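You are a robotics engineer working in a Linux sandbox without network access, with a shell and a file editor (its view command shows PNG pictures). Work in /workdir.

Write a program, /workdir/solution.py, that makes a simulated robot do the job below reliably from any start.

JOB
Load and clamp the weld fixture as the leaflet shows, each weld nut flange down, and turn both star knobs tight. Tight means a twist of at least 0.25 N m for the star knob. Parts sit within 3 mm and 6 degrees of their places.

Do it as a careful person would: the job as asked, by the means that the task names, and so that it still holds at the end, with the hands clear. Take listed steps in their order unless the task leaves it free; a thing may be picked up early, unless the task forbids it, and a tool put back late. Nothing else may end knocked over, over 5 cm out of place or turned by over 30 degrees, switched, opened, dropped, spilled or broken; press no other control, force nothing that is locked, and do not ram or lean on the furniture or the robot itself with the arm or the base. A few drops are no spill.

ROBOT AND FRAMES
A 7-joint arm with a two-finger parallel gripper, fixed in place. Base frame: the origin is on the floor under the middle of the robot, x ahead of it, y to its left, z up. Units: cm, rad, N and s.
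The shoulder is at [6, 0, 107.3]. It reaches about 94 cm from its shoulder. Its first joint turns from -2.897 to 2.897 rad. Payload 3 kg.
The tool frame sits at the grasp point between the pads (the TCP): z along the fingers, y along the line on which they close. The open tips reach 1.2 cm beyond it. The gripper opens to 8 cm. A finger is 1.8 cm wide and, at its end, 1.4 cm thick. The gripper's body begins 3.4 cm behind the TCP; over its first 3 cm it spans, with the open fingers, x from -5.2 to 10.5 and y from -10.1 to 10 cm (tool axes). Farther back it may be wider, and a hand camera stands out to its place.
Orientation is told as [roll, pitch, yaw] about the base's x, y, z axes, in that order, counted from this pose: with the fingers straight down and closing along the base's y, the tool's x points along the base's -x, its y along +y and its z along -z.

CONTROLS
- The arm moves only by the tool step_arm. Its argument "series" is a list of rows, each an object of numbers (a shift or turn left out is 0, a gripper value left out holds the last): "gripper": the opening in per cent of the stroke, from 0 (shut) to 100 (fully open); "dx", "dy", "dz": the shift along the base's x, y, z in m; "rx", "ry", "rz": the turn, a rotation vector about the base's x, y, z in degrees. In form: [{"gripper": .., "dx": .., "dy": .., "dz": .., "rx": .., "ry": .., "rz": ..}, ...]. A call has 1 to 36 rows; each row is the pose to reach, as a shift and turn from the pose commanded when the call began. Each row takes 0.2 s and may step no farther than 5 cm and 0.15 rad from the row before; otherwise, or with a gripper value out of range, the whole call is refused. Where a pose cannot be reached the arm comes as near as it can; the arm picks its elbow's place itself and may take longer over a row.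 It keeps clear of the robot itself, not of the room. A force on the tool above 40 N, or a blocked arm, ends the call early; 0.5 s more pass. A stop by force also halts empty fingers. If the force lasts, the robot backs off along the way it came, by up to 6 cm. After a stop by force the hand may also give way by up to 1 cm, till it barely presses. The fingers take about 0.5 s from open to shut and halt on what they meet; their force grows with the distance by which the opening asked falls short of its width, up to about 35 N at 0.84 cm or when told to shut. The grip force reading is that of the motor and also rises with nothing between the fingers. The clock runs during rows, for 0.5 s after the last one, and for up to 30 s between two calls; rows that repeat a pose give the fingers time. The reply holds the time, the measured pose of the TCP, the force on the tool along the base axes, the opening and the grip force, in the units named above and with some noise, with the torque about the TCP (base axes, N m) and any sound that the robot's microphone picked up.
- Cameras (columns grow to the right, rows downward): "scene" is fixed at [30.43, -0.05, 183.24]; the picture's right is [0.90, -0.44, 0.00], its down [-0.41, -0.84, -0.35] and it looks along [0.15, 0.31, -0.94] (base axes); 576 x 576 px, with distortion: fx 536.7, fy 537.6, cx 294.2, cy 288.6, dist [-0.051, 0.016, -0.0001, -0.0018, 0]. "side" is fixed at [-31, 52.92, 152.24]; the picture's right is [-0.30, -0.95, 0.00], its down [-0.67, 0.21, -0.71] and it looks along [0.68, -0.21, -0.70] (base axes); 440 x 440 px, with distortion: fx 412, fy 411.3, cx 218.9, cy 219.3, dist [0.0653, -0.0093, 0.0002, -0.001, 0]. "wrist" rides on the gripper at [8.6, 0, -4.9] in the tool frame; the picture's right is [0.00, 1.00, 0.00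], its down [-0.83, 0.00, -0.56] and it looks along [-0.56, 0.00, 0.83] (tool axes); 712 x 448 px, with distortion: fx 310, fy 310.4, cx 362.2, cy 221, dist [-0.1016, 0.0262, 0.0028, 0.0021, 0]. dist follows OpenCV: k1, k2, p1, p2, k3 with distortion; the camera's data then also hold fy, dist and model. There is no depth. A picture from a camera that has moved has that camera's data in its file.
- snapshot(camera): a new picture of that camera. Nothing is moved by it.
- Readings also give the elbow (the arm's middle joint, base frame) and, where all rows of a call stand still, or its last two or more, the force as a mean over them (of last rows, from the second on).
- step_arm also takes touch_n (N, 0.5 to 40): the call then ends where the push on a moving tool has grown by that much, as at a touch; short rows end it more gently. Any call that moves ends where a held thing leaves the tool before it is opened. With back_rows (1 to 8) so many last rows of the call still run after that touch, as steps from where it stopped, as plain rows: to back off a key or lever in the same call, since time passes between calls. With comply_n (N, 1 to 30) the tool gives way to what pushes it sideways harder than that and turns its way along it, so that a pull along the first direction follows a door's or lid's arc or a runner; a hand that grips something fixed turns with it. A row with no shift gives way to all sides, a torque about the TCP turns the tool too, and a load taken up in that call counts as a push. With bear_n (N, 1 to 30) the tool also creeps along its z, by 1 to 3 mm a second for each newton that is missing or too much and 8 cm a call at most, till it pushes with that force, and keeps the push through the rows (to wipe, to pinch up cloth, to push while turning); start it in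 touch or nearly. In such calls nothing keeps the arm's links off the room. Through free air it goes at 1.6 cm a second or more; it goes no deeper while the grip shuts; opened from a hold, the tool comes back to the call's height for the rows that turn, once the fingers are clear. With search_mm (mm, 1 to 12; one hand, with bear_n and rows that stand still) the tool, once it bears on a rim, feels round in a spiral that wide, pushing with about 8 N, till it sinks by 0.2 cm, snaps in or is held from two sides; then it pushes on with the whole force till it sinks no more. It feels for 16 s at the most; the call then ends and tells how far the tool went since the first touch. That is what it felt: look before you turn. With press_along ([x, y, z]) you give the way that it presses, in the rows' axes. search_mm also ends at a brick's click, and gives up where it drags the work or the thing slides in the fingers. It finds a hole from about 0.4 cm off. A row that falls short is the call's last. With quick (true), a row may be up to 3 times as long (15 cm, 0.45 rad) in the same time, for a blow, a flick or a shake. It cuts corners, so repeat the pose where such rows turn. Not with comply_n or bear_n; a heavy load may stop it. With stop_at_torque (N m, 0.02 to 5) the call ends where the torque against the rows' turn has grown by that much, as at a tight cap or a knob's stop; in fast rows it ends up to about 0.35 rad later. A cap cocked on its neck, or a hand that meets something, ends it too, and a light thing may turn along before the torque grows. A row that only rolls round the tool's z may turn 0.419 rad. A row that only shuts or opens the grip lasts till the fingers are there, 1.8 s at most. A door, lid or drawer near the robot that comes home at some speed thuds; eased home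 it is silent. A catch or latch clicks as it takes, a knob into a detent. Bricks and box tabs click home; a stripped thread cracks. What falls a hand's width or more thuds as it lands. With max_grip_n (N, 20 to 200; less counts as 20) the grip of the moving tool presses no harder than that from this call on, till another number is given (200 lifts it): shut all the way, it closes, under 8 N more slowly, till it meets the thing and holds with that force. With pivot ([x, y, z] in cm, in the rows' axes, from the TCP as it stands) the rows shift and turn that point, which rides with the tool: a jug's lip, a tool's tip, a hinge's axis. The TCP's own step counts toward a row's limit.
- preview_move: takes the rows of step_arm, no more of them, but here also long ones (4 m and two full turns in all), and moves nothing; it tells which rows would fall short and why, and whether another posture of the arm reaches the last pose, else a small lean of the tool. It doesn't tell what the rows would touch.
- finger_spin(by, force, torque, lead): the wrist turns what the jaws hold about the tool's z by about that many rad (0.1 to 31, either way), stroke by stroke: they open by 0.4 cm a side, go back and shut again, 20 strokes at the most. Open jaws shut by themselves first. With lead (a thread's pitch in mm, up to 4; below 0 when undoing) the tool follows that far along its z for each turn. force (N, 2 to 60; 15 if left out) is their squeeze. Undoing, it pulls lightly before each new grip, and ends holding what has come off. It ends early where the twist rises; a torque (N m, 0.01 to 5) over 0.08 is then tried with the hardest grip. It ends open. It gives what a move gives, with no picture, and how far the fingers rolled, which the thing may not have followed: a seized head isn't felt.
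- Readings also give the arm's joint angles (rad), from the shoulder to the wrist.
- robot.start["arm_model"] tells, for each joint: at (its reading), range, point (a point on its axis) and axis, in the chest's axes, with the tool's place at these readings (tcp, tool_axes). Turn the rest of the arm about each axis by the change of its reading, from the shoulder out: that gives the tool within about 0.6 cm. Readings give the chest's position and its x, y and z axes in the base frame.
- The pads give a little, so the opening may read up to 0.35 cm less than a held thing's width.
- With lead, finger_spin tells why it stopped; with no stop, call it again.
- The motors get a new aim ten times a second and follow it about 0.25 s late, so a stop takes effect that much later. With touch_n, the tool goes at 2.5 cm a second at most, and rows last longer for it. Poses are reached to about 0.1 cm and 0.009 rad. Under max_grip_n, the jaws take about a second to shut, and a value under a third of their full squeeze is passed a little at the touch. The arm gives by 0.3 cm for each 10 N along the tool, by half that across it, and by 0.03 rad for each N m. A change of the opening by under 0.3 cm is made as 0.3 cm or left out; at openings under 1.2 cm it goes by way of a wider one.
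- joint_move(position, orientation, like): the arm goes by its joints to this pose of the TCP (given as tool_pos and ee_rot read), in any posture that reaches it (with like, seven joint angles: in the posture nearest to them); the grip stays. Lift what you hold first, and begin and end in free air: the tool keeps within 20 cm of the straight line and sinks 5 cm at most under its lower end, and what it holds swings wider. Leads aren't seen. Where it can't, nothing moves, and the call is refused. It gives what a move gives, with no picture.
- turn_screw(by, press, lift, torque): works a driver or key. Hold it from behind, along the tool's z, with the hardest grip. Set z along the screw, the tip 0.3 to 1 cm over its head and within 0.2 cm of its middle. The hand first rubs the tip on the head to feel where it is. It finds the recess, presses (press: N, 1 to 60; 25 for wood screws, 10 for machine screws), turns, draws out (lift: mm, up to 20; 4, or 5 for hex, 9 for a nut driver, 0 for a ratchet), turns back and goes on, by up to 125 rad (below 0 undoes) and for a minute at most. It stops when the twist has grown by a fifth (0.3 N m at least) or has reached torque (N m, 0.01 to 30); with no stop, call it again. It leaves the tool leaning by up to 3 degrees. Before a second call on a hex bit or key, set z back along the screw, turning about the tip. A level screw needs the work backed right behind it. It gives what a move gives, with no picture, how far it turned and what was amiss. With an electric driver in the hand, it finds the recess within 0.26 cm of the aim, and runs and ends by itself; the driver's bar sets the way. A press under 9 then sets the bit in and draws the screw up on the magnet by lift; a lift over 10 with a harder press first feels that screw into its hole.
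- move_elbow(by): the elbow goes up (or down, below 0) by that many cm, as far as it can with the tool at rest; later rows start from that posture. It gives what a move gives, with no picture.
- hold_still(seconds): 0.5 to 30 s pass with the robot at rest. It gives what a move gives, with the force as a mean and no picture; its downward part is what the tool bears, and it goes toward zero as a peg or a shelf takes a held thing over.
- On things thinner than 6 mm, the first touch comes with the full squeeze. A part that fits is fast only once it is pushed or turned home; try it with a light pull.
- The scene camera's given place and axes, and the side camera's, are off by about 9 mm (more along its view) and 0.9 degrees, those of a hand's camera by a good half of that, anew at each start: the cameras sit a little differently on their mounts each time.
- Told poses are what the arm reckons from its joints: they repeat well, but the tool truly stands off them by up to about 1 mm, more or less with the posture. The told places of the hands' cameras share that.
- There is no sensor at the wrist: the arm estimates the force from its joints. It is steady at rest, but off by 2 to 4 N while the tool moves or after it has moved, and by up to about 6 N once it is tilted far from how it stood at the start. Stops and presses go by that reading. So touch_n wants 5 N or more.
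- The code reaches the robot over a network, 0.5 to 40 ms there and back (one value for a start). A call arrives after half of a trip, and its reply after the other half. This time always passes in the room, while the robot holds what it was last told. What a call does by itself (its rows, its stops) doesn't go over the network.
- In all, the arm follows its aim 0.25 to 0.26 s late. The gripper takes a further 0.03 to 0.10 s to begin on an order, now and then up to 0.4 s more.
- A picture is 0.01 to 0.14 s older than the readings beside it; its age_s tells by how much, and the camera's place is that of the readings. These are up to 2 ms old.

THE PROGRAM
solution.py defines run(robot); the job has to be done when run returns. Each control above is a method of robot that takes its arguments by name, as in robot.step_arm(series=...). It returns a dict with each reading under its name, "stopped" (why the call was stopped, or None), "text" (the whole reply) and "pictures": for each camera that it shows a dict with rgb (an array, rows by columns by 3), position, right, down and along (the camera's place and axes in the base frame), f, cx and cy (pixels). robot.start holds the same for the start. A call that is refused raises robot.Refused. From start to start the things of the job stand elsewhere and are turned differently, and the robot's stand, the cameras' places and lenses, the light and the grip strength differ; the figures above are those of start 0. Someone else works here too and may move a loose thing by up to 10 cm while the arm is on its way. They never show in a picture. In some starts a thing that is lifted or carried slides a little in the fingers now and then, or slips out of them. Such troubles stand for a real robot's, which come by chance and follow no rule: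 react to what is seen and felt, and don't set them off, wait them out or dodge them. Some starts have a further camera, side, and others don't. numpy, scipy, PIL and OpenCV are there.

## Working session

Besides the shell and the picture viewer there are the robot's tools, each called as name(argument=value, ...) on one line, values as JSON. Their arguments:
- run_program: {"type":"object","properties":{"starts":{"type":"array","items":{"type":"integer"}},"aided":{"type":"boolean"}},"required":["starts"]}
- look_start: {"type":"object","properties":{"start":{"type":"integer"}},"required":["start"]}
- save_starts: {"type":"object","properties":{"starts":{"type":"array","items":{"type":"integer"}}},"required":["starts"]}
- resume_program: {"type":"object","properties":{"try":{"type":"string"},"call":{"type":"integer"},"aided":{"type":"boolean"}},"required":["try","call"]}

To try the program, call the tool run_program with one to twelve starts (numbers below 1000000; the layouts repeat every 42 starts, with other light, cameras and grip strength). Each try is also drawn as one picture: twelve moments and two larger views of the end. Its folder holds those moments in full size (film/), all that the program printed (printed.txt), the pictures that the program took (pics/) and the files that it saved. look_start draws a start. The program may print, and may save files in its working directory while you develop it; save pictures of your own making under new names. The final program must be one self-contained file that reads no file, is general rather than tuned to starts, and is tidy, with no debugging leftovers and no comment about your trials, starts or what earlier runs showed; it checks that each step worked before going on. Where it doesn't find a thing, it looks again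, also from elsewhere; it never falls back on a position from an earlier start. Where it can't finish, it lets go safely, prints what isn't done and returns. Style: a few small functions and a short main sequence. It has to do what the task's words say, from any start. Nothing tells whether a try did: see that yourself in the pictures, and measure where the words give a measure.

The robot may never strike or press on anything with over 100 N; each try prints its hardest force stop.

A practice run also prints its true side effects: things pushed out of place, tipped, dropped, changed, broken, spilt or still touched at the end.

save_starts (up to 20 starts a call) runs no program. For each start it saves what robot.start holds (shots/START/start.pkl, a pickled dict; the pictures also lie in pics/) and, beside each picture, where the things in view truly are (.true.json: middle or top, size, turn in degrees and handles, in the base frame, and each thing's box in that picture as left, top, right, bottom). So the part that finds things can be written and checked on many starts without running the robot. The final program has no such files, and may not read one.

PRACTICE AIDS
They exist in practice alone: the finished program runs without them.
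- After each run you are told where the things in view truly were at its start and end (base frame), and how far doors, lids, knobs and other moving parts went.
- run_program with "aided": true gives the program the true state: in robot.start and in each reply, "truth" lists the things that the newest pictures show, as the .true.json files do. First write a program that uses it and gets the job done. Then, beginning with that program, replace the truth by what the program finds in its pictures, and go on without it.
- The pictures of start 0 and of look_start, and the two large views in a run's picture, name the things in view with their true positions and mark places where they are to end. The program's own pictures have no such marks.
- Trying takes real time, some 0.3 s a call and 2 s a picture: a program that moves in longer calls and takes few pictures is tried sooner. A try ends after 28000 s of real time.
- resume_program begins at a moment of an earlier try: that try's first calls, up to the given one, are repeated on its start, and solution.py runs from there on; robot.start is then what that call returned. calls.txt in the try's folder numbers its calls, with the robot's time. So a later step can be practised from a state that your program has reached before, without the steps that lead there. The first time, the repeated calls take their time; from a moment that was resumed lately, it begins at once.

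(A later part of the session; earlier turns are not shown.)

View /workdir/v/nuts.png

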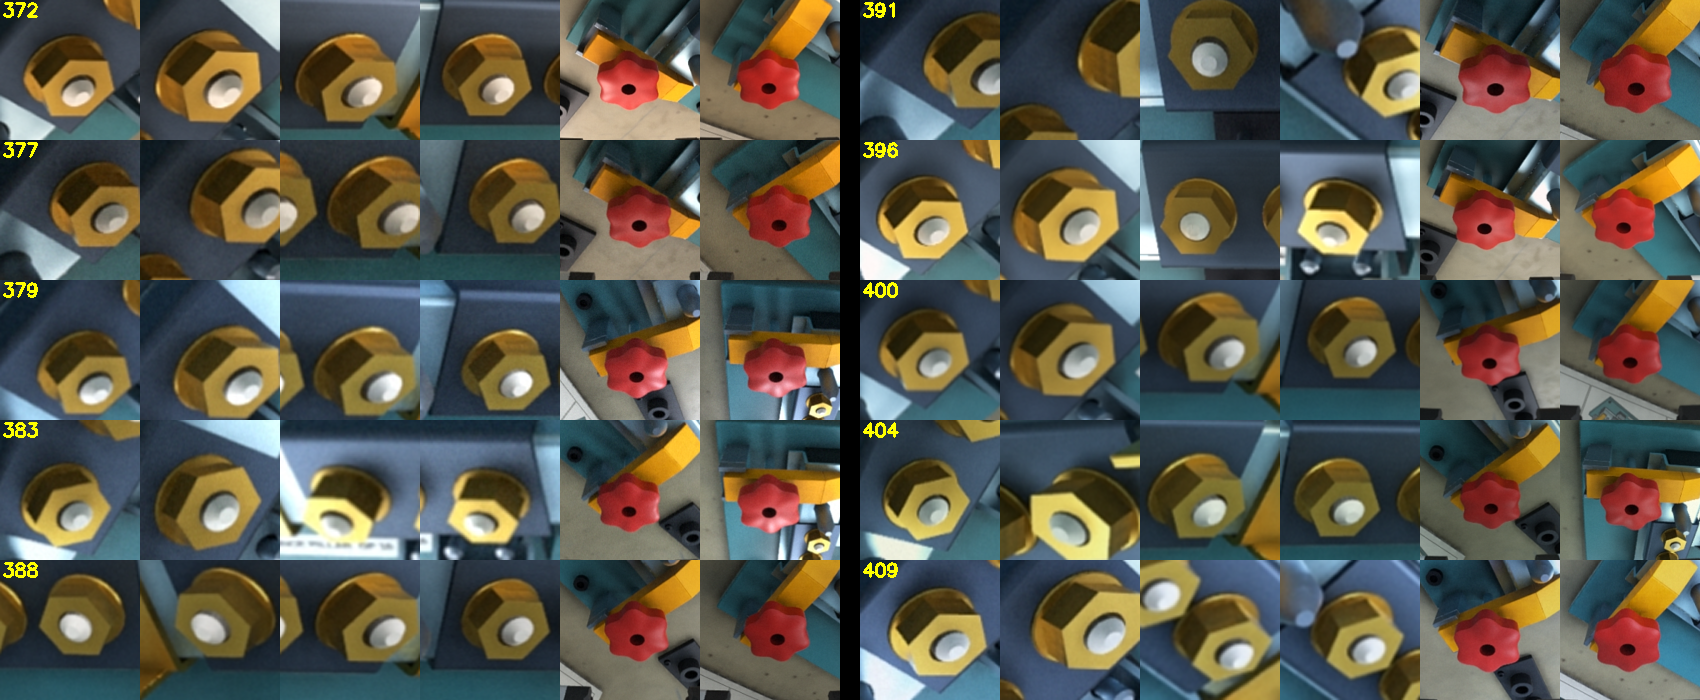

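View /workdir/v/end055.png

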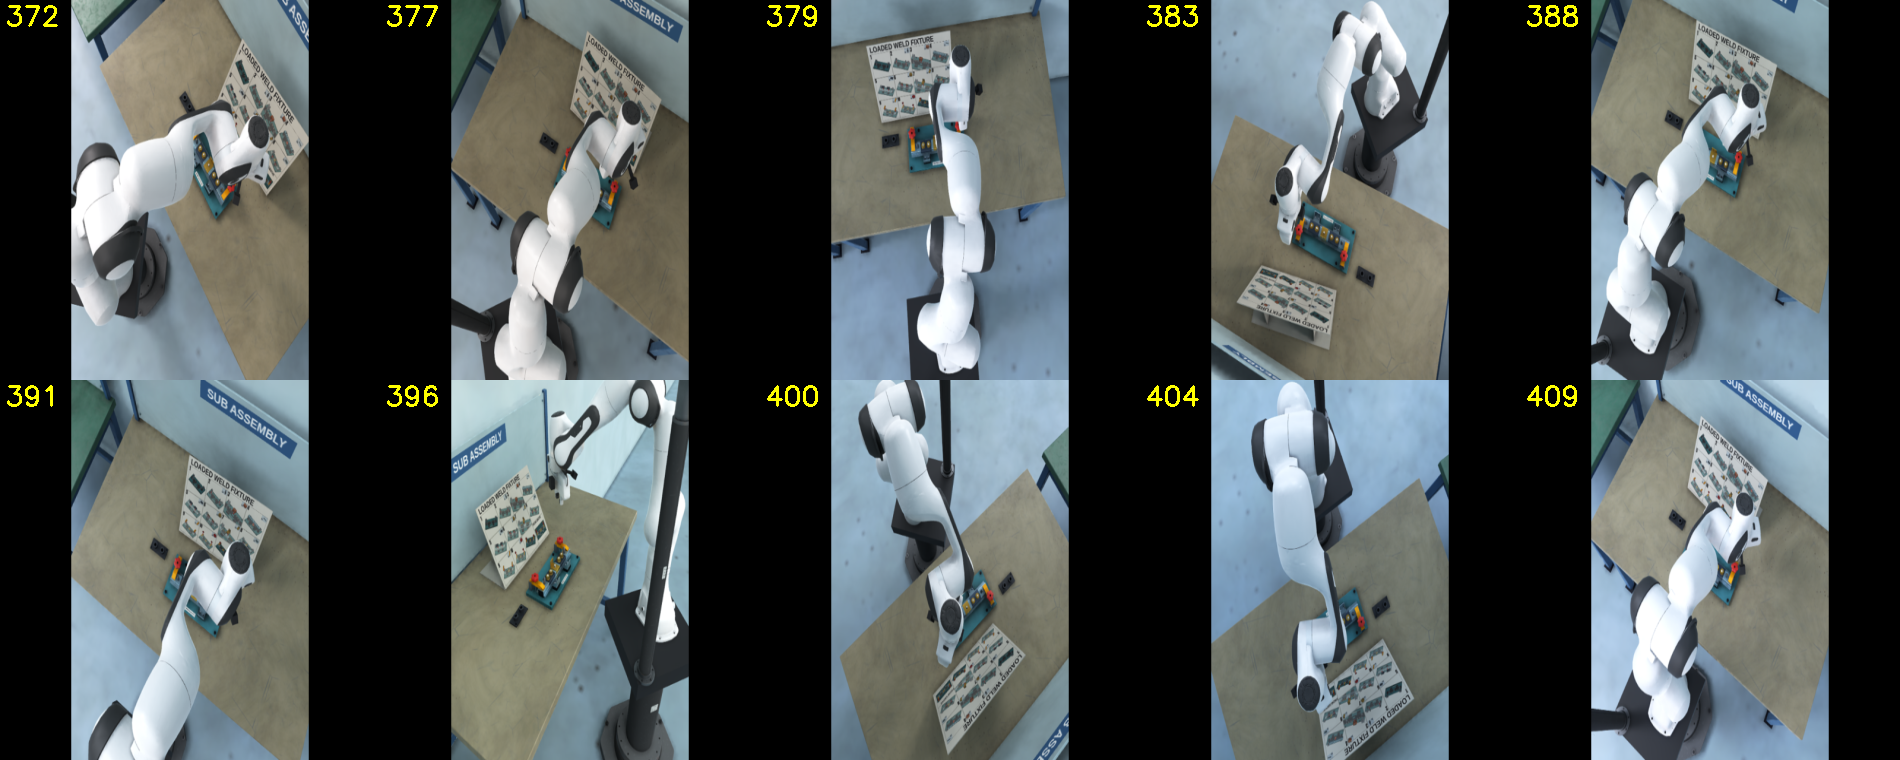

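run_program(starts=[413,416,418,422,426,431,435,440,444,449])

```text
start 413: the program ran to its end; ended at 1022 s after 484 calls; force stops 0; side effects: none; picture: runs/056_start413/film.png
truly, at the start (base frame, cm): backing block middle [31.5, 64.9, 76.0], turned -96.0 degrees; hinge pillar middle [42.3, 35.0, 74.9], turned -47.0 degrees; door stay bracket middle [61.1, 11.4, 75.9], turned -154.0 degrees; pilot pin middle [44.4, 43.5, 76.5], turned -3.0 degrees; hinge doubler middle [20.2, 55.1, 74.7], turned 178.0 degrees; angle cleat middle [61.9, 28.0, 75.2], turned 170.0 degrees; clamp strap middle [73.9, 16.9, 74.6], turned 133.0 degrees; pilot pin middle [22.9, 63.0, 76.5], turned 165.0 degrees; hinge doubler middle [7.4, 65.9, 74.7], turned 27.0 degrees; angle cleat middle [87.1, 24.0, 75.2], turned -60.0 degrees; clamp strap middle [75.0, 5.4, 74.6], turned 115.0 degrees; weld nut middle [16.3, 68.2, 74.5], turned -46.0 degrees; weld nut middle [50.6, 65.8, 74.5], turned 108.0 degrees; weld nut middle [20.2, 82.7, 74.5], turned -178.0 degrees; weld nut middle [35.3, 68.7, 74.5], turned -126.0 degrees; star knob middle [68.4, 32.8, 75.0], turned -98.0 degrees
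truly, at the end (base frame, cm): backing block middle [54.1, 47.0, 77.4], turned -45.0 degrees; hinge pillar middle [54.1, 47.1, 77.2], turned -45.0 degrees; door stay bracket middle [54.1, 47.1, 79.0], turned -45.0 degrees; pilot pin middle [46.8, 54.3, 78.3], turned 34.0 degrees; hinge doubler middle [50.0, 51.2, 77.8], turned 135.0 degrees; angle cleat middle [47.2, 48.4, 77.7], turned -45.0 degrees; clamp strap middle [47.3, 58.2, 78.8], turned -45.0 degrees; pilot pin middle [61.4, 39.7, 78.3], turned 144.0 degrees; hinge doubler middle [58.2, 43.0, 77.8], turned -45.0 degrees; angle cleat middle [55.4, 40.2, 77.7], turned -45.0 degrees; clamp strap middle [65.3, 40.2, 78.8], turned -45.0 degrees; weld nut middle [48.9, 52.2, 78.9], turned -105.0 degrees; weld nut middle [51.0, 50.1, 78.9], turned 76.0 degrees; weld nut middle [59.2, 41.9, 78.9], turned 135.0 degrees; weld nut middle [57.1, 44.0, 78.9], turned -165.0 degrees; star knob middle [48.0, 59.0, 80.4], turned -125.0 degrees
The fixture is loaded and both knobs are tight.

start 416: the program ran to its end; ended at 1105 s after 497 calls; force stops 0; side effects: none; picture: runs/056_start416/film.png
truly, at the start (base frame, cm): backing block middle [32.2, 62.2, 76.0], turned 132.0 degrees; hinge pillar middle [32.9, 18.4, 74.9], turned -46.0 degrees; door stay bracket middle [64.6, 17.2, 75.9], turned 162.0 degrees; pilot pin middle [17.9, 61.7, 76.5], turned 120.0 degrees; hinge doubler middle [23.3, 54.5, 74.7], turned 75.0 degrees; angle cleat middle [49.7, 12.5, 75.2], turned 137.0 degrees; clamp strap middle [27.2, 38.2, 74.6], turned -146.0 degrees; pilot pin middle [43.8, 49.8, 76.5], turned 175.0 degrees; hinge doubler middle [6.9, 54.3, 74.7], turned -176.0 degrees; angle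 cleat middle [59.3, 36.0, 75.2], turned 123.0 degrees; clamp strap middle [73.2, 13.9, 74.6], turned -21.0 degrees; weld nut middle [14.3, 46.1, 74.5], turned 53.0 degrees; weld nut middle [28.6, 49.9, 74.5], turned 146.0 degrees; weld nut middle [16.5, 67.7, 74.5], turned -56.0 degrees; weld nut middle [40.2, 73.0, 74.5], turned -31.0 degrees; star knob middle [65.8, 6.1, 75.0], turned -77.0 degrees
truly, at the end (base frame, cm): backing block middle [43.5, 36.4, 77.4], turned 136.0 degrees; hinge pillar middle [43.4, 36.4, 77.2], turned -45.0 degrees; door stay bracket middle [43.5, 36.3, 79.0], turned -45.0 degrees; pilot pin middle [50.7, 29.1, 78.3], turned 77.0 degrees; hinge doubler middle [39.3, 40.5, 77.8], turned 135.0 degrees; angle cleat middle [36.5, 37.7, 77.7], turned -45.0 degrees; clamp strap middle [54.7, 29.4, 78.8], turned -45.0 degrees; pilot pin middle [36.2, 43.7, 78.3], turned 139.0 degrees; hinge doubler middle [47.6, 32.3, 77.8], turned 135.0 degrees; angle cleat middle [44.8, 29.5, 77.7], turned -45.0 degrees; clamp strap middle [36.4, 47.6, 78.8], turned -47.0 degrees; weld nut middle [40.4, 39.4, 78.9], turned 15.0 degrees; weld nut middle [38.3, 41.5, 78.9], turned 135.0 degrees; weld nut middle [46.5, 33.3, 78.9], turned -105.0 degrees; weld nut middle [48.7, 31.3, 78.9], turned -105.0 degrees; star knob middle [55.5, 30.3, 80.4], turned -97.0 degrees
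doubler: the doubler didn't come up
nut: the nut is not where it was
The fixture is loaded and both knobs are tight.

start 418: the program ran to its end; ended at 1009 s after 472 calls; force stops 1, the hardest at 40 N; side effects: none; picture: runs/056_start418/film.png
truly, at the start (base frame, cm): backing block middle [70.8, 38.8, 76.0], turned -159.0 degrees; hinge pillar middle [29.6, 17.0, 74.9], turned -84.0 degrees; door stay bracket middle [31.9, -4.3, 75.9], turned -151.0 degrees; pilot pin middle [49.8, 24.5, 76.5], turned -101.0 degrees; hinge doubler middle [41.4, 28.7, 74.7], turned -78.0 degrees; angle cleat middle [57.5, -14.4, 75.2], turned -17.0 degrees; clamp strap middle [44.8, -29.4, 74.6], turned 28.0 degrees; pilot pin middle [63.6, 32.8, 76.5], turned 127.0 degrees; hinge doubler middle [36.9, 56.7, 74.7], turned -133.0 degrees; angle cleat middle [62.7, -20.8, 75.2], turned 140.0 degrees; clamp strap middle [49.4, -16.1, 74.6], turned 175.0 degrees; weld nut middle [38.4, -1.7, 74.5], turned 151.0 degrees; weld nut middle [62.1, 24.8, 74.5], turned 61.0 degrees; weld nut middle [37.1, 36.9, 74.5], turned -14.0 degrees; weld nut middle [35.4, 49.9, 74.5], turned 103.0 degrees; star knob middle [31.9, -22.9, 75.0], turned -113.0 degrees
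truly, at the end (base frame, cm): backing block middle [51.5, 5.1, 77.4], turned 90.0 degrees; hinge pillar middle [51.5, 5.1, 77.2], turned -90.0 degrees; door stay bracket middle [51.5, 5.1, 79.0], turned -90.0 degrees; pilot pin middle [51.5, 15.3, 78.3], turned -91.0 degrees; hinge doubler middle [51.5, 10.8, 77.8], turned -90.0 degrees; angle cleat middle [47.6, 10.8, 77.7], turned -90.0 degrees; clamp strap middle [54.5, -7.7, 78.8], turned -90.0 degrees; pilot pin middle [51.5, -5.3, 78.3], turned 123.0 degrees; hinge doubler middle [51.4, -0.7, 77.8], turned 90.0 degrees; angle cleat middle [47.5, -0.7, 77.7], turned -90.0 degrees; clamp strap middle [54.6, 17.7, 78.8], turned -90.0 degrees; weld nut middle [51.5, 9.3, 78.9], turned 150.0 degrees; weld nut middle [51.5, 12.3, 78.9], turned -30.0 degrees; weld nut middle [51.5, 0.8, 78.9], turned -90.0 degrees; weld nut middle [51.5, -2.3, 78.9], turned 30.0 degrees; star knob middle [55.7, 17.8, 80.4], turned 20.0 degrees
doubler: the doubler jams between the jaws
The fixture is loaded and both knobs are tight.

start 422: the program ran to its end; ended at 1006 s after 463 calls; force stops 0; side effects: none; picture: runs/056_start422/film.png
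truly, at the start (base frame, cm): backing block middle [9.7, 54.0, 76.0], turned -1.0 degrees; hinge pillar middle [29.5, 33.4, 74.9], turned -55.0 degrees; door stay bracket middle [43.0, 53.9, 75.9], turned -10.0 degrees; pilot pin middle [18.7, 57.2, 76.5], turned 20.0 degrees; hinge doubler middle [23.8, 72.9, 74.7], turned 41.0 degrees; angle cleat middle [46.2, 19.2, 75.2], turned 29.0 degrees; clamp strap middle [67.7, -4.2, 74.6], turned -162.0 degrees; pilot pin middle [7.0, 44.9, 76.5], turned -176.0 degrees; hinge doubler middle [13.0, 61.9, 74.7], turned 132.0 degrees; angle cleat middle [54.6, 13.9, 75.2], turned -97.0 degrees; clamp strap middle [65.8, 17.5, 74.6], turned 155.0 degrees; weld nut middle [19.4, 30.9, 74.5], turned 132.0 degrees; weld nut middle [30.0, 52.7, 74.5], turned -118.0 degrees; weld nut middle [12.1, 41.6, 74.5], turned 173.0 degrees; weld nut middle [32.4, 61.6, 74.5], turned 26.0 degrees; star knob middle [65.6, 35.0, 75.0], turned 168.0 degrees
truly, at the end (base frame, cm): backing block middle [43.5, 36.4, 77.4], turned -45.0 degrees; hinge pillar middle [43.5, 36.5, 77.2], turned -45.0 degrees; door stay bracket middle [43.5, 36.5, 79.0], turned -45.0 degrees; pilot pin middle [36.2, 43.7, 78.3], turned 25.0 degrees; hinge doubler middle [47.6, 32.4, 77.8], turned -45.0 degrees; angle cleat middle [44.8, 29.6, 77.7], turned -45.0 degrees; clamp strap middle [54.7, 29.5, 78.8], turned -45.0 degrees; pilot pin middle [50.8, 29.2, 78.3], turned 139.0 degrees; hinge doubler middle [39.4, 40.6, 77.8], turned 135.0 degrees; angle cleat middle [36.6, 37.8, 77.7], turned -45.0 degrees; clamp strap middle [36.5, 47.6, 78.8], turned -45.0 degrees; weld nut middle [40.4, 39.5, 78.9], turned 75.0 degrees; weld nut middle [48.6, 31.3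, 78.9], turned -165.0 degrees; weld nut middle [46.5, 33.4, 78.9], turned 135.0 degrees; weld nut middle [38.3, 41.5, 78.9], turned -44.0 degrees; star knob middle [37.4, 48.4, 80.4], turned 51.0 degrees
bracket: the bracket is not where it was
The fixture is loaded and both knobs are tight.

start 426: the program ran to its end; ended at 1011 s after 473 calls; force stops 0; side effects: none; picture: runs/056_start426/film.png
truly, at the start (base frame, cm): backing block middle [18.9, 40.3, 76.0], turned -61.0 degrees; hinge pillar middle [43.3, 17.1, 74.9], turned -44.0 degrees; door stay bracket middle [80.0, 21.1, 75.9], turned 48.0 degrees; pilot pin middle [38.4, 62.6, 76.5], turned 107.0 degrees; hinge doubler middle [28.4, 28.9, 74.7], turned -151.0 degrees; angle cleat middle [60.9, 39.7, 75.2], turned 34.0 degrees; clamp strap middle [67.6, 11.9, 74.6], turned -17.0 degrees; pilot pin middle [51.6, 47.9, 76.5], turned 122.0 degrees; hinge doubler middle [41.2, 56.3, 74.7], turned -62.0 degrees; angle cleat middle [54.7, 0.2, 75.2], turned 39.0 degrees; clamp strap middle [63.9, 0.4, 74.6], turned 162.0 degrees; weld nut middle [15.7, 36.5, 74.5], turned 142.0 degrees; weld nut middle [30.1, 47.6, 74.5], turned 97.0 degrees; weld nut middle [25.5, 66.8, 74.5], turned -67.0 degrees; weld nut middle [23.9, 35.4, 74.5], turned -96.0 degrees; star knob middle [64.3, 32.8, 75.0], turned 51.0 degrees
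truly, at the end (base frame, cm): backing block middle [50.5, 29.4, 77.4], turned -45.0 degrees; hinge pillar middle [50.5, 29.3, 77.2], turned -45.0 degrees; door stay bracket middle [50.4, 29.4, 79.0], turned -45.0 degrees; pilot pin middle [57.8, 22.1, 78.3], turned 70.0 degrees; hinge doubler middle [46.5, 33.4, 77.8], turned 135.0 degrees; angle cleat middle [51.9, 22.4, 77.7], turned -45.0 degrees; clamp strap middle [43.7, 40.5, 78.8], turned -45.0 degrees; pilot pin middle [43.2, 36.6, 78.3], turned 166.0 degrees; hinge doubler middle [54.7, 25.2, 77.8], turned -46.0 degrees; angle cleat middle [43.7, 30.6, 77.7], turned -45.0 degrees; clamp strap middle [61.7, 22.4, 78.8], turned -45.0 degrees; weld nut middle [53.6, 26.3, 78.9], turned 74.0 degrees; weld nut middle [45.4, 34.5, 78.9], turned 75.0 degrees; weld nut middle [55.7, 24.1, 78.9], turned -105.0 degrees; weld nut middle [47.5, 32.3, 78.9], turned -105.0 degrees; star knob middle [44.5, 41.4, 80.4], turned 98.0 degrees
block: the block is not where it was
nut: the nut doesn't sit in its place
The fixture is loaded and both knobs are tight.

start 431: the program ran to its end; ended at 1002 s after 480 calls; force stops 0; side effects: none; picture: runs/056_start431/film.png
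truly, at the start (base frame, cm): backing block middle [22.3, 73.3, 76.0], turned 6.0 degrees; hinge pillar middle [19.5, 43.4, 74.9], turned 138.0 degrees; door stay bracket middle [52.6, 41.8, 75.9], turned -13.0 degrees; pilot pin middle [11.1, 61.8, 76.5], turned -13.0 degrees; hinge doubler middle [-6.9, 59.3, 74.7], turned -87.0 degrees; angle cleat middle [67.2, 20.6, 75.2], turned -46.0 degrees; clamp strap middle [49.6, 19.4, 74.6], turned 53.0 degrees; pilot pin middle [33.7, 61.0, 76.5], turned 122.0 degrees; hinge doubler middle [2.9, 76.1, 74.7], turned -71.0 degrees; angle cleat middle [70.4, 37.5, 75.2], turned -40.0 degrees; clamp strap middle [36.4, 26.3, 74.6], turned -31.0 degrees; weld nut middle [-10.2, 70.8, 74.5], turned -49.0 degrees; weld nut middle [9.1, 82.2, 74.5], turned -160.0 degrees; weld nut middle [8.1, 69.8, 74.5], turned 57.0 degrees; weld nut middle [3.9, 62.3, 74.5], turned -157.0 degrees; star knob middle [44.2, 12.7, 75.0], turned 78.0 degrees
truly, at the end (base frame, cm): backing block middle [32.8, 47.0, 77.4], turned -45.0 degrees; hinge pillar middle [32.8, 47.0, 77.2], turned 135.0 degrees; door stay bracket middle [32.7, 47.0, 79.0], turned -45.0 degrees; pilot pin middle [40.1, 39.8, 78.3], turned -32.0 degrees; hinge doubler middle [37.0, 42.8, 77.8], turned 135.0 degrees; angle cleat middle [34.3, 40.2, 77.7], turned -45.0 degrees; clamp strap middle [44.1, 40.2, 78.8], turned -45.0 degrees; pilot pin middle [25.6, 54.3, 78.3], turned -163.0 degrees; hinge doubler middle [28.7, 51.1, 77.8], turned -45.0 degrees; angle cleat middle [26.0, 48.4, 77.7], turned -45.0 degrees; clamp strap middle [26.0, 58.2, 78.8], turned -45.0 degrees; weld nut middle [35.9, 44.0, 78.9], turned -105.0 degrees; weld nut middle [38.0,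 41.8, 78.9], turned 135.0 degrees; weld nut middle [29.8, 50.1, 78.9], turned 15.0 degrees; weld nut middle [27.7, 52.2, 78.9], turned -45.0 degrees; star knob middle [26.8, 59.0, 80.4], turned -172.0 degrees
block: the block didn't come up
block: the block is not where it was
cleat: the cleat didn't come up
knob: the knob didn't come up
The fixture is loaded and both knobs are tight.

start 435: the program ran to its end; ended at 892 s after 425 calls; force stops 0; side effects: none; picture: runs/056_start435/film.png
truly, at the start (base frame, cm): backing block middle [43.6, 68.6, 76.0], turned -11.0 degrees; hinge pillar middle [33.8, 18.8, 74.9], turned 123.0 degrees; door stay bracket middle [82.0, 19.1, 75.9], turned -171.0 degrees; pilot pin middle [42.1, 25.7, 76.5], turned -50.0 degrees; hinge doubler middle [34.6, 63.6, 74.7], turned 121.0 degrees; angle cleat middle [54.3, 9.1, 75.2], turned 150.0 degrees; clamp strap middle [49.1, 3.4, 74.6], turned -131.0 degrees; pilot pin middle [65.7, 29.4, 76.5], turned 70.0 degrees; hinge doubler middle [13.1, 59.1, 74.7], turned -134.0 degrees; angle cleat middle [69.5, 10.2, 75.2], turned -89.0 degrees; clamp strap middle [83.3, -1.1, 74.6], turned -83.0 degrees; weld nut middle [9.1, 47.8, 74.5], turned -123.0 degrees; weld nut middle [27.2, 43.1, 74.5], turned -50.0 degrees; weld nut middle [15.6, 43.6, 74.5], turned 131.0 degrees; weld nut middle [20.1, 31.1, 74.5], turned 92.0 degrees; star knob middle [59.0, -3.7, 75.0], turned 118.0 degrees
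truly, at the end (base frame, cm): backing block middle [50.5, 29.3, 77.4], turned -45.0 degrees; hinge pillar middle [50.5, 29.3, 77.2], turned 135.0 degrees; door stay bracket middle [50.5, 29.3, 79.0], turned -45.0 degrees; pilot pin middle [43.3, 36.6, 78.3], turned 3.0 degrees; hinge doubler middle [46.4, 33.4, 77.8], turned 135.0 degrees; angle cleat middle [43.7, 30.6, 77.7], turned -45.0 degrees; clamp strap middle [43.6, 40.5, 78.8], turned -45.0 degrees; pilot pin middle [57.8, 22.0, 78.3], turned -9.0 degrees; hinge doubler middle [54.6, 25.2, 77.8], turned 135.0 degrees; angle cleat middle [51.9, 22.5, 77.7], turned -45.0 degrees; clamp strap middle [61.8, 22.4, 78.8], turned -45.0 degrees; weld nut middle [55.7, 24.2, 78.9], turned -165.0 degrees; weld nut middle [45.3, 34.5, 78.9], turned -105.0 degrees; weld nut middle [53.5, 26.3, 78.9], turned 75.0 degrees; weld nut middle [47.5, 32.4, 78.9], turned 75.0 degrees; star knob middle [44.5, 41.4, 80.4], turned -142.0 degrees
The fixture is loaded and both knobs are tight.

start 440: the program ran to its end; ended at 1173 s after 532 calls; force stops 0; side effects: none; picture: runs/056_start440/film.png
truly, at the start (base frame, cm): backing block middle [26.1, 65.2, 76.0], turned 53.0 degrees; hinge pillar middle [34.1, 43.5, 74.9], turned -43.0 degrees; door stay bracket middle [70.0, 28.3, 75.9], turned 178.0 degrees; pilot pin middle [21.1, 42.5, 76.5], turned 94.0 degrees; hinge doubler middle [34.8, 76.7, 74.7], turned -138.0 degrees; angle cleat middle [57.2, 31.3, 75.2], turned -31.0 degrees; clamp strap middle [61.0, 52.4, 74.6], turned 48.0 degrees; pilot pin middle [14.8, 79.6, 76.5], turned -138.0 degrees; hinge doubler middle [2.6, 63.1, 74.7], turned -46.0 degrees; angle cleat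 middle [68.0, 1.9, 75.2], turned 125.0 degrees; clamp strap middle [55.5, 19.1, 74.6], turned 37.0 degrees; weld nut middle [16.0, 67.9, 74.5], turned 78.0 degrees; weld nut middle [22.5, 74.6, 74.5], turned 95.0 degrees; weld nut middle [26.7, 40.3, 74.5], turned 33.0 degrees; weld nut middle [24.1, 58.4, 74.5], turned 26.0 degrees; star knob middle [39.1, 26.5, 75.0], turned -57.0 degrees
truly, at the end (base frame, cm): backing block middle [47.0, 47.0, 77.4], turned -45.0 degrees; hinge pillar middle [47.0, 47.1, 77.2], turned -45.0 degrees; door stay bracket middle [47.0, 47.1, 79.0], turned -45.0 degrees; pilot pin middle [39.7, 54.4, 78.3], turned 106.0 degrees; hinge doubler middle [51.1, 43.0, 77.8], turned 135.0 degrees; angle cleat middle [48.3, 40.2, 77.7], turned -45.0 degrees; clamp strap middle [58.2, 40.1, 78.8], turned -45.0 degrees; pilot pin middle [54.3, 39.8, 78.3], turned -154.0 degrees; hinge doubler middle [42.9, 51.2, 77.8], turned -45.0 degrees; angle cleat middle [40.2, 48.3, 77.7], turned -45.0 degrees; clamp strap middle [40.1, 58.2, 78.8], turned -45.0 degrees; weld nut middle [52.2, 41.9, 78.9], turned 15.0 degrees; weld nut middle [50.1, 44.0, 78.9], turned 75.0 degrees; weld nut middle [44.0, 50.0, 78.9], turned 15.0 degrees; weld nut middle [41.8, 52.2, 78.9], turned 15.0 degrees; star knob middle [40.9, 59.0, 80.4], turned -9.0 degrees
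pin: the pin didn't come up
cleat: the cleat didn't come up
knob: a move stopped in row 5: the held thing left the tool
knob: the knob didn't come up
The fixture is loaded and both knobs are tight.

start 444: the program ran to its end; ended at 1049 s after 464 calls; force stops 0; side effects: none; picture: runs/056_start444/film.png
truly, at the start (base frame, cm): backing block middle [17.1, 48.8, 76.0], turned -165.0 degrees; hinge pillar middle [50.3, 19.6, 74.9], turned 135.0 degrees; door stay bracket middle [88.2, 9.0, 75.9], turned 14.0 degrees; pilot pin middle [50.3, 67.1, 76.5], turned 110.0 degrees; hinge doubler middle [34.4, 43.0, 74.7], turned 105.0 degrees; angle cleat middle [81.8, 16.2, 75.2], turned -125.0 degrees; clamp strap middle [76.0, 8.3, 74.6], turned -135.0 degrees; pilot pin middle [28.1, 37.8, 76.5], turned -117.0 degrees; hinge doubler middle [25.1, 46.0, 74.7], turned 24.0 degrees; angle cleat middle [67.1, -10.5, 75.2], turned 39.0 degrees; clamp strap middle [83.1, -12.9, 74.6], turned 88.0 degrees; weld nut middle [44.7, 41.4, 74.5], turned 63.0 degrees; weld nut middle [55.2, 44.2, 74.5], turned 112.0 degrees; weld nut middle [51.1, 56.3, 74.5], turned -95.0 degrees; weld nut middle [39.5, 64.2, 74.5], turned 47.0 degrees; star knob middle [69.5, -1.0, 75.0], turned 89.0 degrees
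truly, at the end (base frame, cm): backing block middle [61.1, 25.8, 77.4], turned 135.0 degrees; hinge pillar middle [61.1, 25.9, 77.2], turned 135.0 degrees; door stay bracket middle [61.2, 25.8, 79.0], turned -45.0 degrees; pilot pin middle [68.4, 18.5, 78.3], turned 90.0 degrees; hinge doubler middle [57.0, 30.0, 77.8], turned 135.0 degrees; angle cleat middle [62.4, 18.9, 77.7], turned -45.0 degrees; clamp strap middle [54.2, 36.9, 78.8], turned -43.0 degrees; pilot pin middle [53.8, 33.1, 78.3], turned -134.0 degrees; hinge doubler middle [65.3, 21.8, 77.8], turned -45.0 degrees; angle cleat middle [54.3, 27.1, 77.7], turned -45.0 degrees; clamp strap middle [72.3, 19.0, 78.8], turned -45.0 degrees; weld nut middle [56.0, 30.9, 78.9], turned 75.0 degrees; weld nut middle [66.3, 20.7, 78.9], turned 74.0 degrees; weld nut middle [58.1, 28.9, 78.9], turned -165.0 degrees; weld nut middle [64.2, 22.8, 78.9], turned 15.0 degrees; star knob middle [55.1, 37.8, 80.4], turned 160.0 degrees
The fixture is loaded and both knobs are tight.

start 449: the program ran to its end; ended at 1023 s after 460 calls; force stops 0; side effects: none; picture: runs/056_start449/film.png
truly, at the start (base frame, cm): backing block middle [70.6, 43.2, 76.0], turned 64.0 degrees; hinge pillar middle [44.7, 10.5, 74.9], turned 72.0 degrees; door stay bracket middle [57.0, -26.5, 75.9], turned 75.0 degrees; pilot pin middle [56.7, 31.9, 76.5], turned -74.0 degrees; hinge doubler middle [47.7, 32.7, 74.7], turned 143.0 degrees; angle cleat middle [50.5, -27.2, 75.2], turned 72.0 degrees; clamp strap middle [46.5, -38.8, 74.6], turned -21.0 degrees; pilot pin middle [55.9, 17.9, 76.5], turned -113.0 degrees; hinge doubler middle [45.3, 42.6, 74.7], turned 149.0 degrees; angle cleat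 middle [66.4, -30.9, 75.2], turned 106.0 degrees; clamp strap middle [36.4, -36.6, 74.6], turned -48.0 degrees; weld nut middle [66.6, 8.3, 74.5], turned 110.0 degrees; weld nut middle [60.7, 31.0, 74.5], turned 87.0 degrees; weld nut middle [71.9, 27.7, 74.5], turned -45.0 degrees; weld nut middle [34.8, 16.7, 74.5], turned 99.0 degrees; star knob middle [42.3, -26.3, 75.0], turned -85.0 degrees
truly, at the end (base frame, cm): backing block middle [56.5, -5.1, 77.4], turned 90.0 degrees; hinge pillar middle [56.5, -5.0, 77.2], turned 90.0 degrees; door stay bracket middle [56.5, -5.1, 79.0], turned -90.0 degrees; pilot pin middle [56.5, -15.3, 78.3], turned -122.0 degrees; hinge doubler middle [56.5, 0.9, 77.8], turned 90.0 degrees; angle cleat middle [52.5, 0.7, 77.7], turned -89.0 degrees; clamp strap middle [59.6, 7.7, 78.8], turned -90.0 degrees; pilot pin middle [56.5, 5.3, 78.3], turned -122.0 degrees; hinge doubler middle [56.5, -10.8, 77.8], turned 90.0 degrees; angle cleat middle [52.6, -10.8, 77.7], turned -90.0 degrees; clamp strap middle [59.6, -17.9, 78.8], turned -88.0 degrees; weld nut middle [56.6, -12.3, 78.9], turned 30.0 degrees; weld nut middle [56.5, -0.7, 78.9], turned 30.0 degrees; weld nut middle [56.6, -9.3, 78.9], turned -90.0 degrees; weld nut middle [56.5, 2.3, 78.9], turned 90.0 degrees; star knob middle [60.7, 7.8, 80.4], turned 11.0 degrees
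pillar: the pillar is not where it was
The fixture is loaded and both knobs are tight.
```

```bash
cd /workdir; md5sum solution.py final_d.py
```

```text
c11cbbade2573409bdea77653f239808  solution.py
c11cbbade2573409bdea77653f239808  final_d.py
```

```bash
cd /workdir && md5sum solution.py final_d.py && wc -l solution.py && ls -d */ | head -50 && cat meas3.py
```

```text
c11cbbade2573409bdea77653f239808  solution.py
c11cbbade2573409bdea77653f239808  final_d.py
1537 solution.py
old/
pics/
runs/
shots/
src/
src_c/
start0/
v/
import numpy as np,glob,json,cv2,solution as S
D={372:"47.1 39.9 77.4 135 47.1 39.9 77.2 -45 47.0 40.0 79.0 -45 39.7 47.2 78.3 0 51.1 35.9 77.8 -45 48.4 33.1 77.7 -45 40.1 51.1 78.8 -45 54.4 32.7 78.3 0 42.9 44.0 77.8 136 40.1 41.2 77.7 -45 58.3 33.1 78.8 -45 50.1 36.9 78.9 0 44.0 43.0 78.9 0 41.9 45.1 78.9 0 52.2 34.8 78.9 0 40.9 52.0 80.4 0",
377:"43.5 43.5 77.4 -45 43.5 43.5 77.2 -45 43.5 43.6 79.0 -45 50.8 36.2 78.3 0 39.4 47.6 77.8 -45 36.7 44.8 77.7 -45 54.7 36.6 78.8 -45 36.2 50.8 78.3 0 47.6 39.3 77.8 135 44.8 36.6 77.7 -45 36.6 54.7 78.8 -45 46.6 40.4 78.9 0 38.3 48.7 78.9 0 48.6 38.3 78.9 0 40.5 46.5 78.9 0 55.5 37.4 80.4 0",
379:"66.5 0.1 77.4 90 66.5 0.1 77.2 -90 66.5 0.1 79.0 -90 66.5 -10.2 78.3 0 66.4 5.9 77.8 90 62.6 5.9 77.7 -90 69.5 12.9 78.8 -90 66.5 10.4 78.3 0 66.5 -5.8 77.8 90 62.6 -5.7 77.7 -90 69.5 -12.8 78.8 -90 66.5 -4.3 78.9 0 66.5 -7.2 78.9 0 66.5 7.3 78.9 0 66.5 4.3 78.9 0 70.7 12.8 80.4 0",
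383:"57.6 36.4 77.4 -45 57.7 36.4 77.2 -45 57.6 36.4 79.0 -45 50.4 43.7 78.3 0 61.7 32.4 77.8 135 59.0 29.5 77.7 -45 68.8 29.5 78.8 -45 65.0 29.1 78.3 0 53.5 40.5 77.8 135 50.8 37.7 77.7 -45 50.7 47.7 78.8 -45 52.5 41.6 78.9 0 60.7 33.4 78.9 0 62.8 31.2 78.9 0 54.6 39.5 78.9 0 51.5 48.4 80.4 0",
388:"61.6 -10.0 77.4 -90 61.5 -10.0 77.2 90 61.6 -9.9 79.0 -90 61.5 0.3 78.3 0 61.5 -15.8 77.8 90 57.6 -4.2 77.7 -90 64.5 2.7 78.8 -90 61.5 -20.3 78.3 0 61.6 -4.1 77.8 -90 57.5 -15.8 77.7 -90 64.6 -22.7 78.8 -90 61.6 -17.3 78.9 0 61.5 -2.7 78.9 0 61.5 -5.7 78.9 0 61.5 -14.3 78.9 0 65.7 2.8 80.4 0",
391:"66.6 0.0 77.4 90 66.6 0.1 77.2 -90 66.6 0.1 79.0 -90 66.5 -10.3 78.3 0 66.5 5.9 77.8 90 62.5 -5.9 77.7 -90 69.6 12.8 78.8 -90 66.5 10.3 78.3 0 66.6 -5.7 77.8 90 62.6 5.7 77.7 -90 69.5 -12.8 78.8 -90 66.6 7.3 78.9 0 66.6 -4.3 78.9 0 66.4 4.3 78.9 0 66.5 -7.3 78.9 0 70.7 12.8 80.4 0",
396:"36.4 43.5 77.4 135 36.4 43.5 77.2 135 36.4 43.5 79.0 -45 43.7 36.2 78.3 0 40.5 39.4 77.8 135 37.7 36.6 77.7 -45 47.6 36.5 78.8 -45 29.1 50.8 78.3 0 32.3 47.7 77.8 135 29.5 44.8 77.7 -45 29.4 54.6 78.8 -45 31.2 48.7 78.9 0 39.4 40.4 78.9 0 41.5 38.3 78.9 0 33.4 46.5 78.9 0 30.3 55.5 80.4 0",
400:"40.0 39.9 77.4 -45 40.0 39.9 77.2 -45 40.0 39.9 79.0 -45 47.3 32.6 78.3 0 35.8 44.1 77.8 136 41.2 33.1 77.7 -45 51.2 33.1 78.8 -45 32.7 47.2 78.3 0 44.0 35.9 77.8 -45 33.1 41.2 77.7 -46 32.9 51.1 78.8 -45 34.7 45.1 78.9 0 36.9 43.0 78.9 0 45.1 34.8 78.9 0 43.0 36.9 78.9 0 33.9 52.0 80.4 0",
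404:"56.5 -10.1 77.4 -90 56.5 -10.0 77.2 -90 56.5 -10.1 79.0 -90 56.5 -20.3 78.3 0 56.5 -15.8 77.8 -90 52.5 -4.1 77.7 -90 59.5 2.8 78.8 -90 56.5 0.3 78.3 0 56.5 -4.2 77.8 90 52.6 -15.8 77.7 -90 59.6 -22.8 78.8 -90 56.5 -14.2 78.9 0 56.5 -17.4 78.9 0 56.5 -2.7 78.9 0 56.5 -5.7 78.9 0 60.7 -22.8 80.4 0",
409:"51.5 4.9 77.4 90 51.5 5.0 77.2 90 51.4 4.9 79.0 -90 51.5 15.3 78.3 0 51.4 -0.7 77.8 -90 47.6 -0.8 77.7 -90 54.6 17.7 78.8 -90 51.5 -5.3 78.3 0 51.4 10.8 77.8 -90 47.6 10.8 77.7 -90 54.6 -7.8 78.8 -90 51.5 -2.3 78.9 0 51.5 0.6 78.9 0 51.5 12.4 78.9 0 51.5 9.3 78.9 0 55.7 17.8 80.4 0"}
K="block pillar bracket pin doubler cleat strap pin doubler cleat strap nut nut nut nut knob".split()
P=dict(block=[(0,0,77.35)],pillar=[(0,0,77.2)],bracket=[(0,0,78.95)],pin=[(10.3,0,78.28)],doubler=[(5.8,0,77.75)],cleat=[(5.8,-3.93,77.65)],strap=[(12.8,3.01,78.75)],nut=[(4.3,0,78.9),(7.3,0,78.9)],knob=[(12.8,4.2,80.4)])
def view(p):
    j=json.load(open(p[:-3]+'json')); j['rgb']=cv2.imread(p); return S.View(j,opening=5)
rows=[]
for s,t in D.items():
    A=np.array(t.split(),float).reshape(-1,4); a=np.radians(np.round(A[2,3]/45)*45); o=(A[3,:2]+A[7,:2])/2
    R=np.array([[np.cos(a),np.sin(a)],[-np.sin(a),np.cos(a)]]); w=y=0
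    for k,r in zip(K,A):
        q=R@(r[:2]-o); w=max(w,min(np.linalg.norm([abs(q[0])-p[0],q[1]-p[1],r[2]-p[2]]) for p in P[k]))
        if k not in('pin','nut','knob'):
            per=180 if k in('block','pillar','doubler') else 360
            y=max(y,abs((r[3]-np.degrees(a)+per/2)%per-per/2))
    d=f'runs/055_start{s}'; C=[l.split() for l in open(d+'/calls.txt') if l[0].isdigit()]
    sn=[int(c[0]) for c in C if c[-1]=='snapshot']; gaps=[(b-a_) for a_,b in zip(sn,sn[1:]) if b-a_>25]
    print(s,'worst offset %.1f mm, worst turn %.0f deg'%(10*w,y),'strokes ~',[g//4 for g in gaps],'tightening ends at call',sn[-1]-3)
    F=S.pose((*o,74),(0,0,a)); ps=sorted(glob.glob(d+'/pics/*wrist.png'))[-14:]; vs=[view(p) for p in ps]; row=[]
    for pt,rad in [((nx,0,4.9),2.1) for nx in(-7.3,-4.3,4.3,7.3)]+[((-12.8,4.2,6),4.5),((12.8,4.2,6),4.5)]:
        Q=S.apply(F,[pt])
        def cost(v):
            e=v.camera[:3,3]-Q[0]; u=v.project(Q)[0]; n=np.linalg.norm(e)
            return abs(n-13)+100*(not(v.shows(Q)[0] and 70<u[0]<640 and 50<u[1]<390))+10*abs(e[2]/n-0.72)+30*(u[1]>290)
        if rad>3:
            ids=[int(p.split('/')[-1][:3]) for p in ps]; i=[k for k in range(1,14) if ids[k]-ids[k-1]>40][0 if pt[0]<0 else -1]; v=vs[i]
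        else: v=min(vs,key=cost)
        u=v.project(Q)[0]; r=int(310*rad/np.linalg.norm(v.camera[:3,3]-Q[0]))
        row.append(cv2.resize(cv2.getRectSubPix(v.rgb,(2*r,2*r),tuple(u)),(140,140),interpolation=cv2.INTER_CUBIC))
    row=np.hstack(row); cv2.putText(row,str(s),(2,16),0,0.6,(0,255,255),2); rows.append(row)
cv2.imwrite('v/nuts.png',np.hstack([np.vstack(rows[:5]),np.zeros((700,20,3),np.uint8),np.vstack(rows[5:])]))
```

```bash
cd /workdir && ls -d runs/056* && ls runs/056_start413 && ls runs/056_start413/film | head -20 && cat runs/056_start413/printed.txt | tail -30 && ls runs | tail -30
```

```text
runs/056_start413
runs/056_start416
runs/056_start418
runs/056_start422
runs/056_start426
runs/056_start431
runs/056_start435
runs/056_start440
runs/056_start444
runs/056_start449
calls.txt
film
film.png
pics
printed.txt
solution.py
00_0s.png
01_34s.png
02_99s.png
03_134s.png
04_173s.png
05_220s.png
06_329s.png
07_407s.png
08_519s.png
09_645s.png
10_886s.png
11_1022s.png
The fixture is loaded and both knobs are tight.
048_start356
048_start365
048_start370
049_start370
050_start370
051_start370
052_start370
053_start370
054_start334
054_start370
055_start372
055_start377
055_start379
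055_start383
055_start388
055_start391
055_start396
055_start400
055_start404
055_start409
056_start413
056_start416
056_start418
056_start422
056_start426
056_start431
056_start435
056_start440
056_start444
056_start449
```

```bash
cd /workdir && for d in runs/054_start*/ runs/055_start*/ runs/056_start*/; do echo "== $d"; cat $d/printed.txt | cut -c1-200; done
```

```text
== runs/054_start334/
block: the block is not where it was
The fixture is loaded and both knobs are tight.
== runs/054_start370/
pillar: the way down to the pillar is blocked
pillar: the pillar is not where it was
The fixture is loaded and both knobs are tight.
== runs/055_start372/
The fixture is loaded and both knobs are tight.
== runs/055_start377/
knob: the knob didn't come up
The fixture is loaded and both knobs are tight.
== runs/055_start379/
The fixture is loaded and both knobs are tight.
== runs/055_start383/
block: the block is not where it was
The fixture is loaded and both knobs are tight.
== runs/055_start388/
The fixture is loaded and both knobs are tight.
== runs/055_start391/
cleat: a move stopped in row 5: the held thing left the tool
The fixture is loaded and both knobs are tight.
== runs/055_start396/
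The fixture is loaded and both knobs are tight.
== runs/055_start400/
The fixture is loaded and both knobs are tight.
== runs/055_start404/
The fixture is loaded and both knobs are tight.
== runs/055_start409/
The fixture is loaded and both knobs are tight.
== runs/056_start413/
The fixture is loaded and both knobs are tight.
== runs/056_start416/
doubler: the doubler didn't come up
nut: the nut is not where it was
The fixture is loaded and both knobs are tight.
== runs/056_start418/
doubler: the doubler jams between the jaws
The fixture is loaded and both knobs are tight.
== runs/056_start422/
bracket: the bracket is not where it was
The fixture is loaded and both knobs are tight.
== runs/056_start426/
block: the block is not where it was
nut: the nut doesn't sit in its place
The fixture is loaded and both knobs are tight.
== runs/056_start431/
block: the block didn't come up
block: the block is not where it was
cleat: the cleat didn't come up
knob: the knob didn't come up
The fixture is loaded and both knobs are tight.
== runs/056_start435/
The fixture is loaded and both knobs are tight.
== runs/056_start440/
pin: the pin didn't come up
cleat: the cleat didn't come up
knob: a move stopped in row 5: the held thing left the tool
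knob: the knob didn't come up
The fixture is loaded and both knobs are tight.
== runs/056_start444/
The fixture is loaded and both knobs are tight.
== runs/056_start449/
pillar: the pillar is not where it was
The fixture is loaded and both knobs are tight.
```

```bash
cd /workdir && ls shots | sort -n | tr '\n' ' '; echo; ls shots/$(ls shots | head -1) shots/$(ls shots | head -1)/pics; head -c 1500 shots/$(ls shots | head -1)/pics/*scene*.true.json; echo; python3 -c "
from PIL import Image
print(Image.open('runs/056_start413/film.png').size)"; for d in runs/054_start*/ runs/055_start*/ runs/056_start*/; do md5sum $d/solution.py; done | awk '{print $1}' | sort | uniq -c
```

```text
0 1 2 3 4 5 6 7 8 9 10 11 12 13 14 15 16 17 18 19 20 21 22 23 24 25 26 27 28 29 30 31 32 33 34 35 36 37 38 39 40 41 42 43 44 45 46 47 48 49 50 51 52 53 54 55 56 57 58 59 
shots/0:
pics
start.pkl

shots/0/pics:
000_scene.json
000_scene.png
000_scene.true.json
000_side.json
000_side.png
000_side.true.json
000_wrist.json
000_wrist.png
000_wrist.true.json
{"time_s": 0.0, "things": [{"name": "backing block", "centre": [28.2, 58.3, 76.0], "size": [4.0, 3.0, 4.0], "yaw": -155.0, "tilt": 0, "foot_top_z": [74.0, 78.0], "box": [149, 239, 173, 263]}, {"name": "hinge pillar", "centre": [32.8, 25.8, 74.9], "size": [28.4, 5.6, 1.9], "yaw": 138.0, "tilt": 0, "foot_top_z": [74.0, 75.9], "box": [171, 344, 311, 406]}, {"name": "door stay bracket", "centre": [79.1, 4.3, 75.9], "size": [3.4, 4.2, 3.9], "yaw": -44.0, "tilt": 0, "foot_top_z": [74.0, 77.8], "box": [477, 354, 502, 381]}, {"name": "pilot pin", "centre": [45.9, 54.5, 76.5], "size": [2.0, 2.0, 5.0], "yaw": 100.0, "tilt": 0, "foot_top_z": [74.0, 79.0], "box": [237, 225, 245, 239]}, {"name": "hinge doubler", "centre": [18.1, 56.3, 74.7], "size": [6.0, 4.2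, 1.4], "yaw": -23.0, "tilt": 0, "foot_top_z": [74.0, 75.3], "box": [106, 268, 137, 289]}, {"name": "angle cleat", "centre": [52.6, 9.9, 75.2], "size": [3.6, 3.4, 2.4], "yaw": -116.0, "tilt": 0, "foot_top_z": [74.0, 76.4], "box": [354, 391, 371, 411]}, {"name": "clamp strap", "centre": [76.0, 26.6, 74.6], "size": [2.0, 8.4, 1.2], "yaw": 25.0, "tilt": 0, "foot_top_z": [74.0, 75.2], "box": [401, 269, 437, 300]}, {"name": "pilot pin", "centre": [27.4, 68.3, 76.5], "size": [2.0, 2.0, 5.0], "yaw": -146.0, "tilt": 0, "foot_top_z": [74.0, 79.0], "box": [136, 208, 146, 222]}, {"name": "hinge doubler", "centre": [13.0, 64.8, 74.7], "size": [6.0, 4.2, 1.4], "yaw": -56.0, "tilt": 0, "foot_top_z": [74.0, 75.3], "box": [70, 242, 105, 271]}, {"name
(1280, 1000)
     22 c11cbbade2573409bdea77653f239808
```

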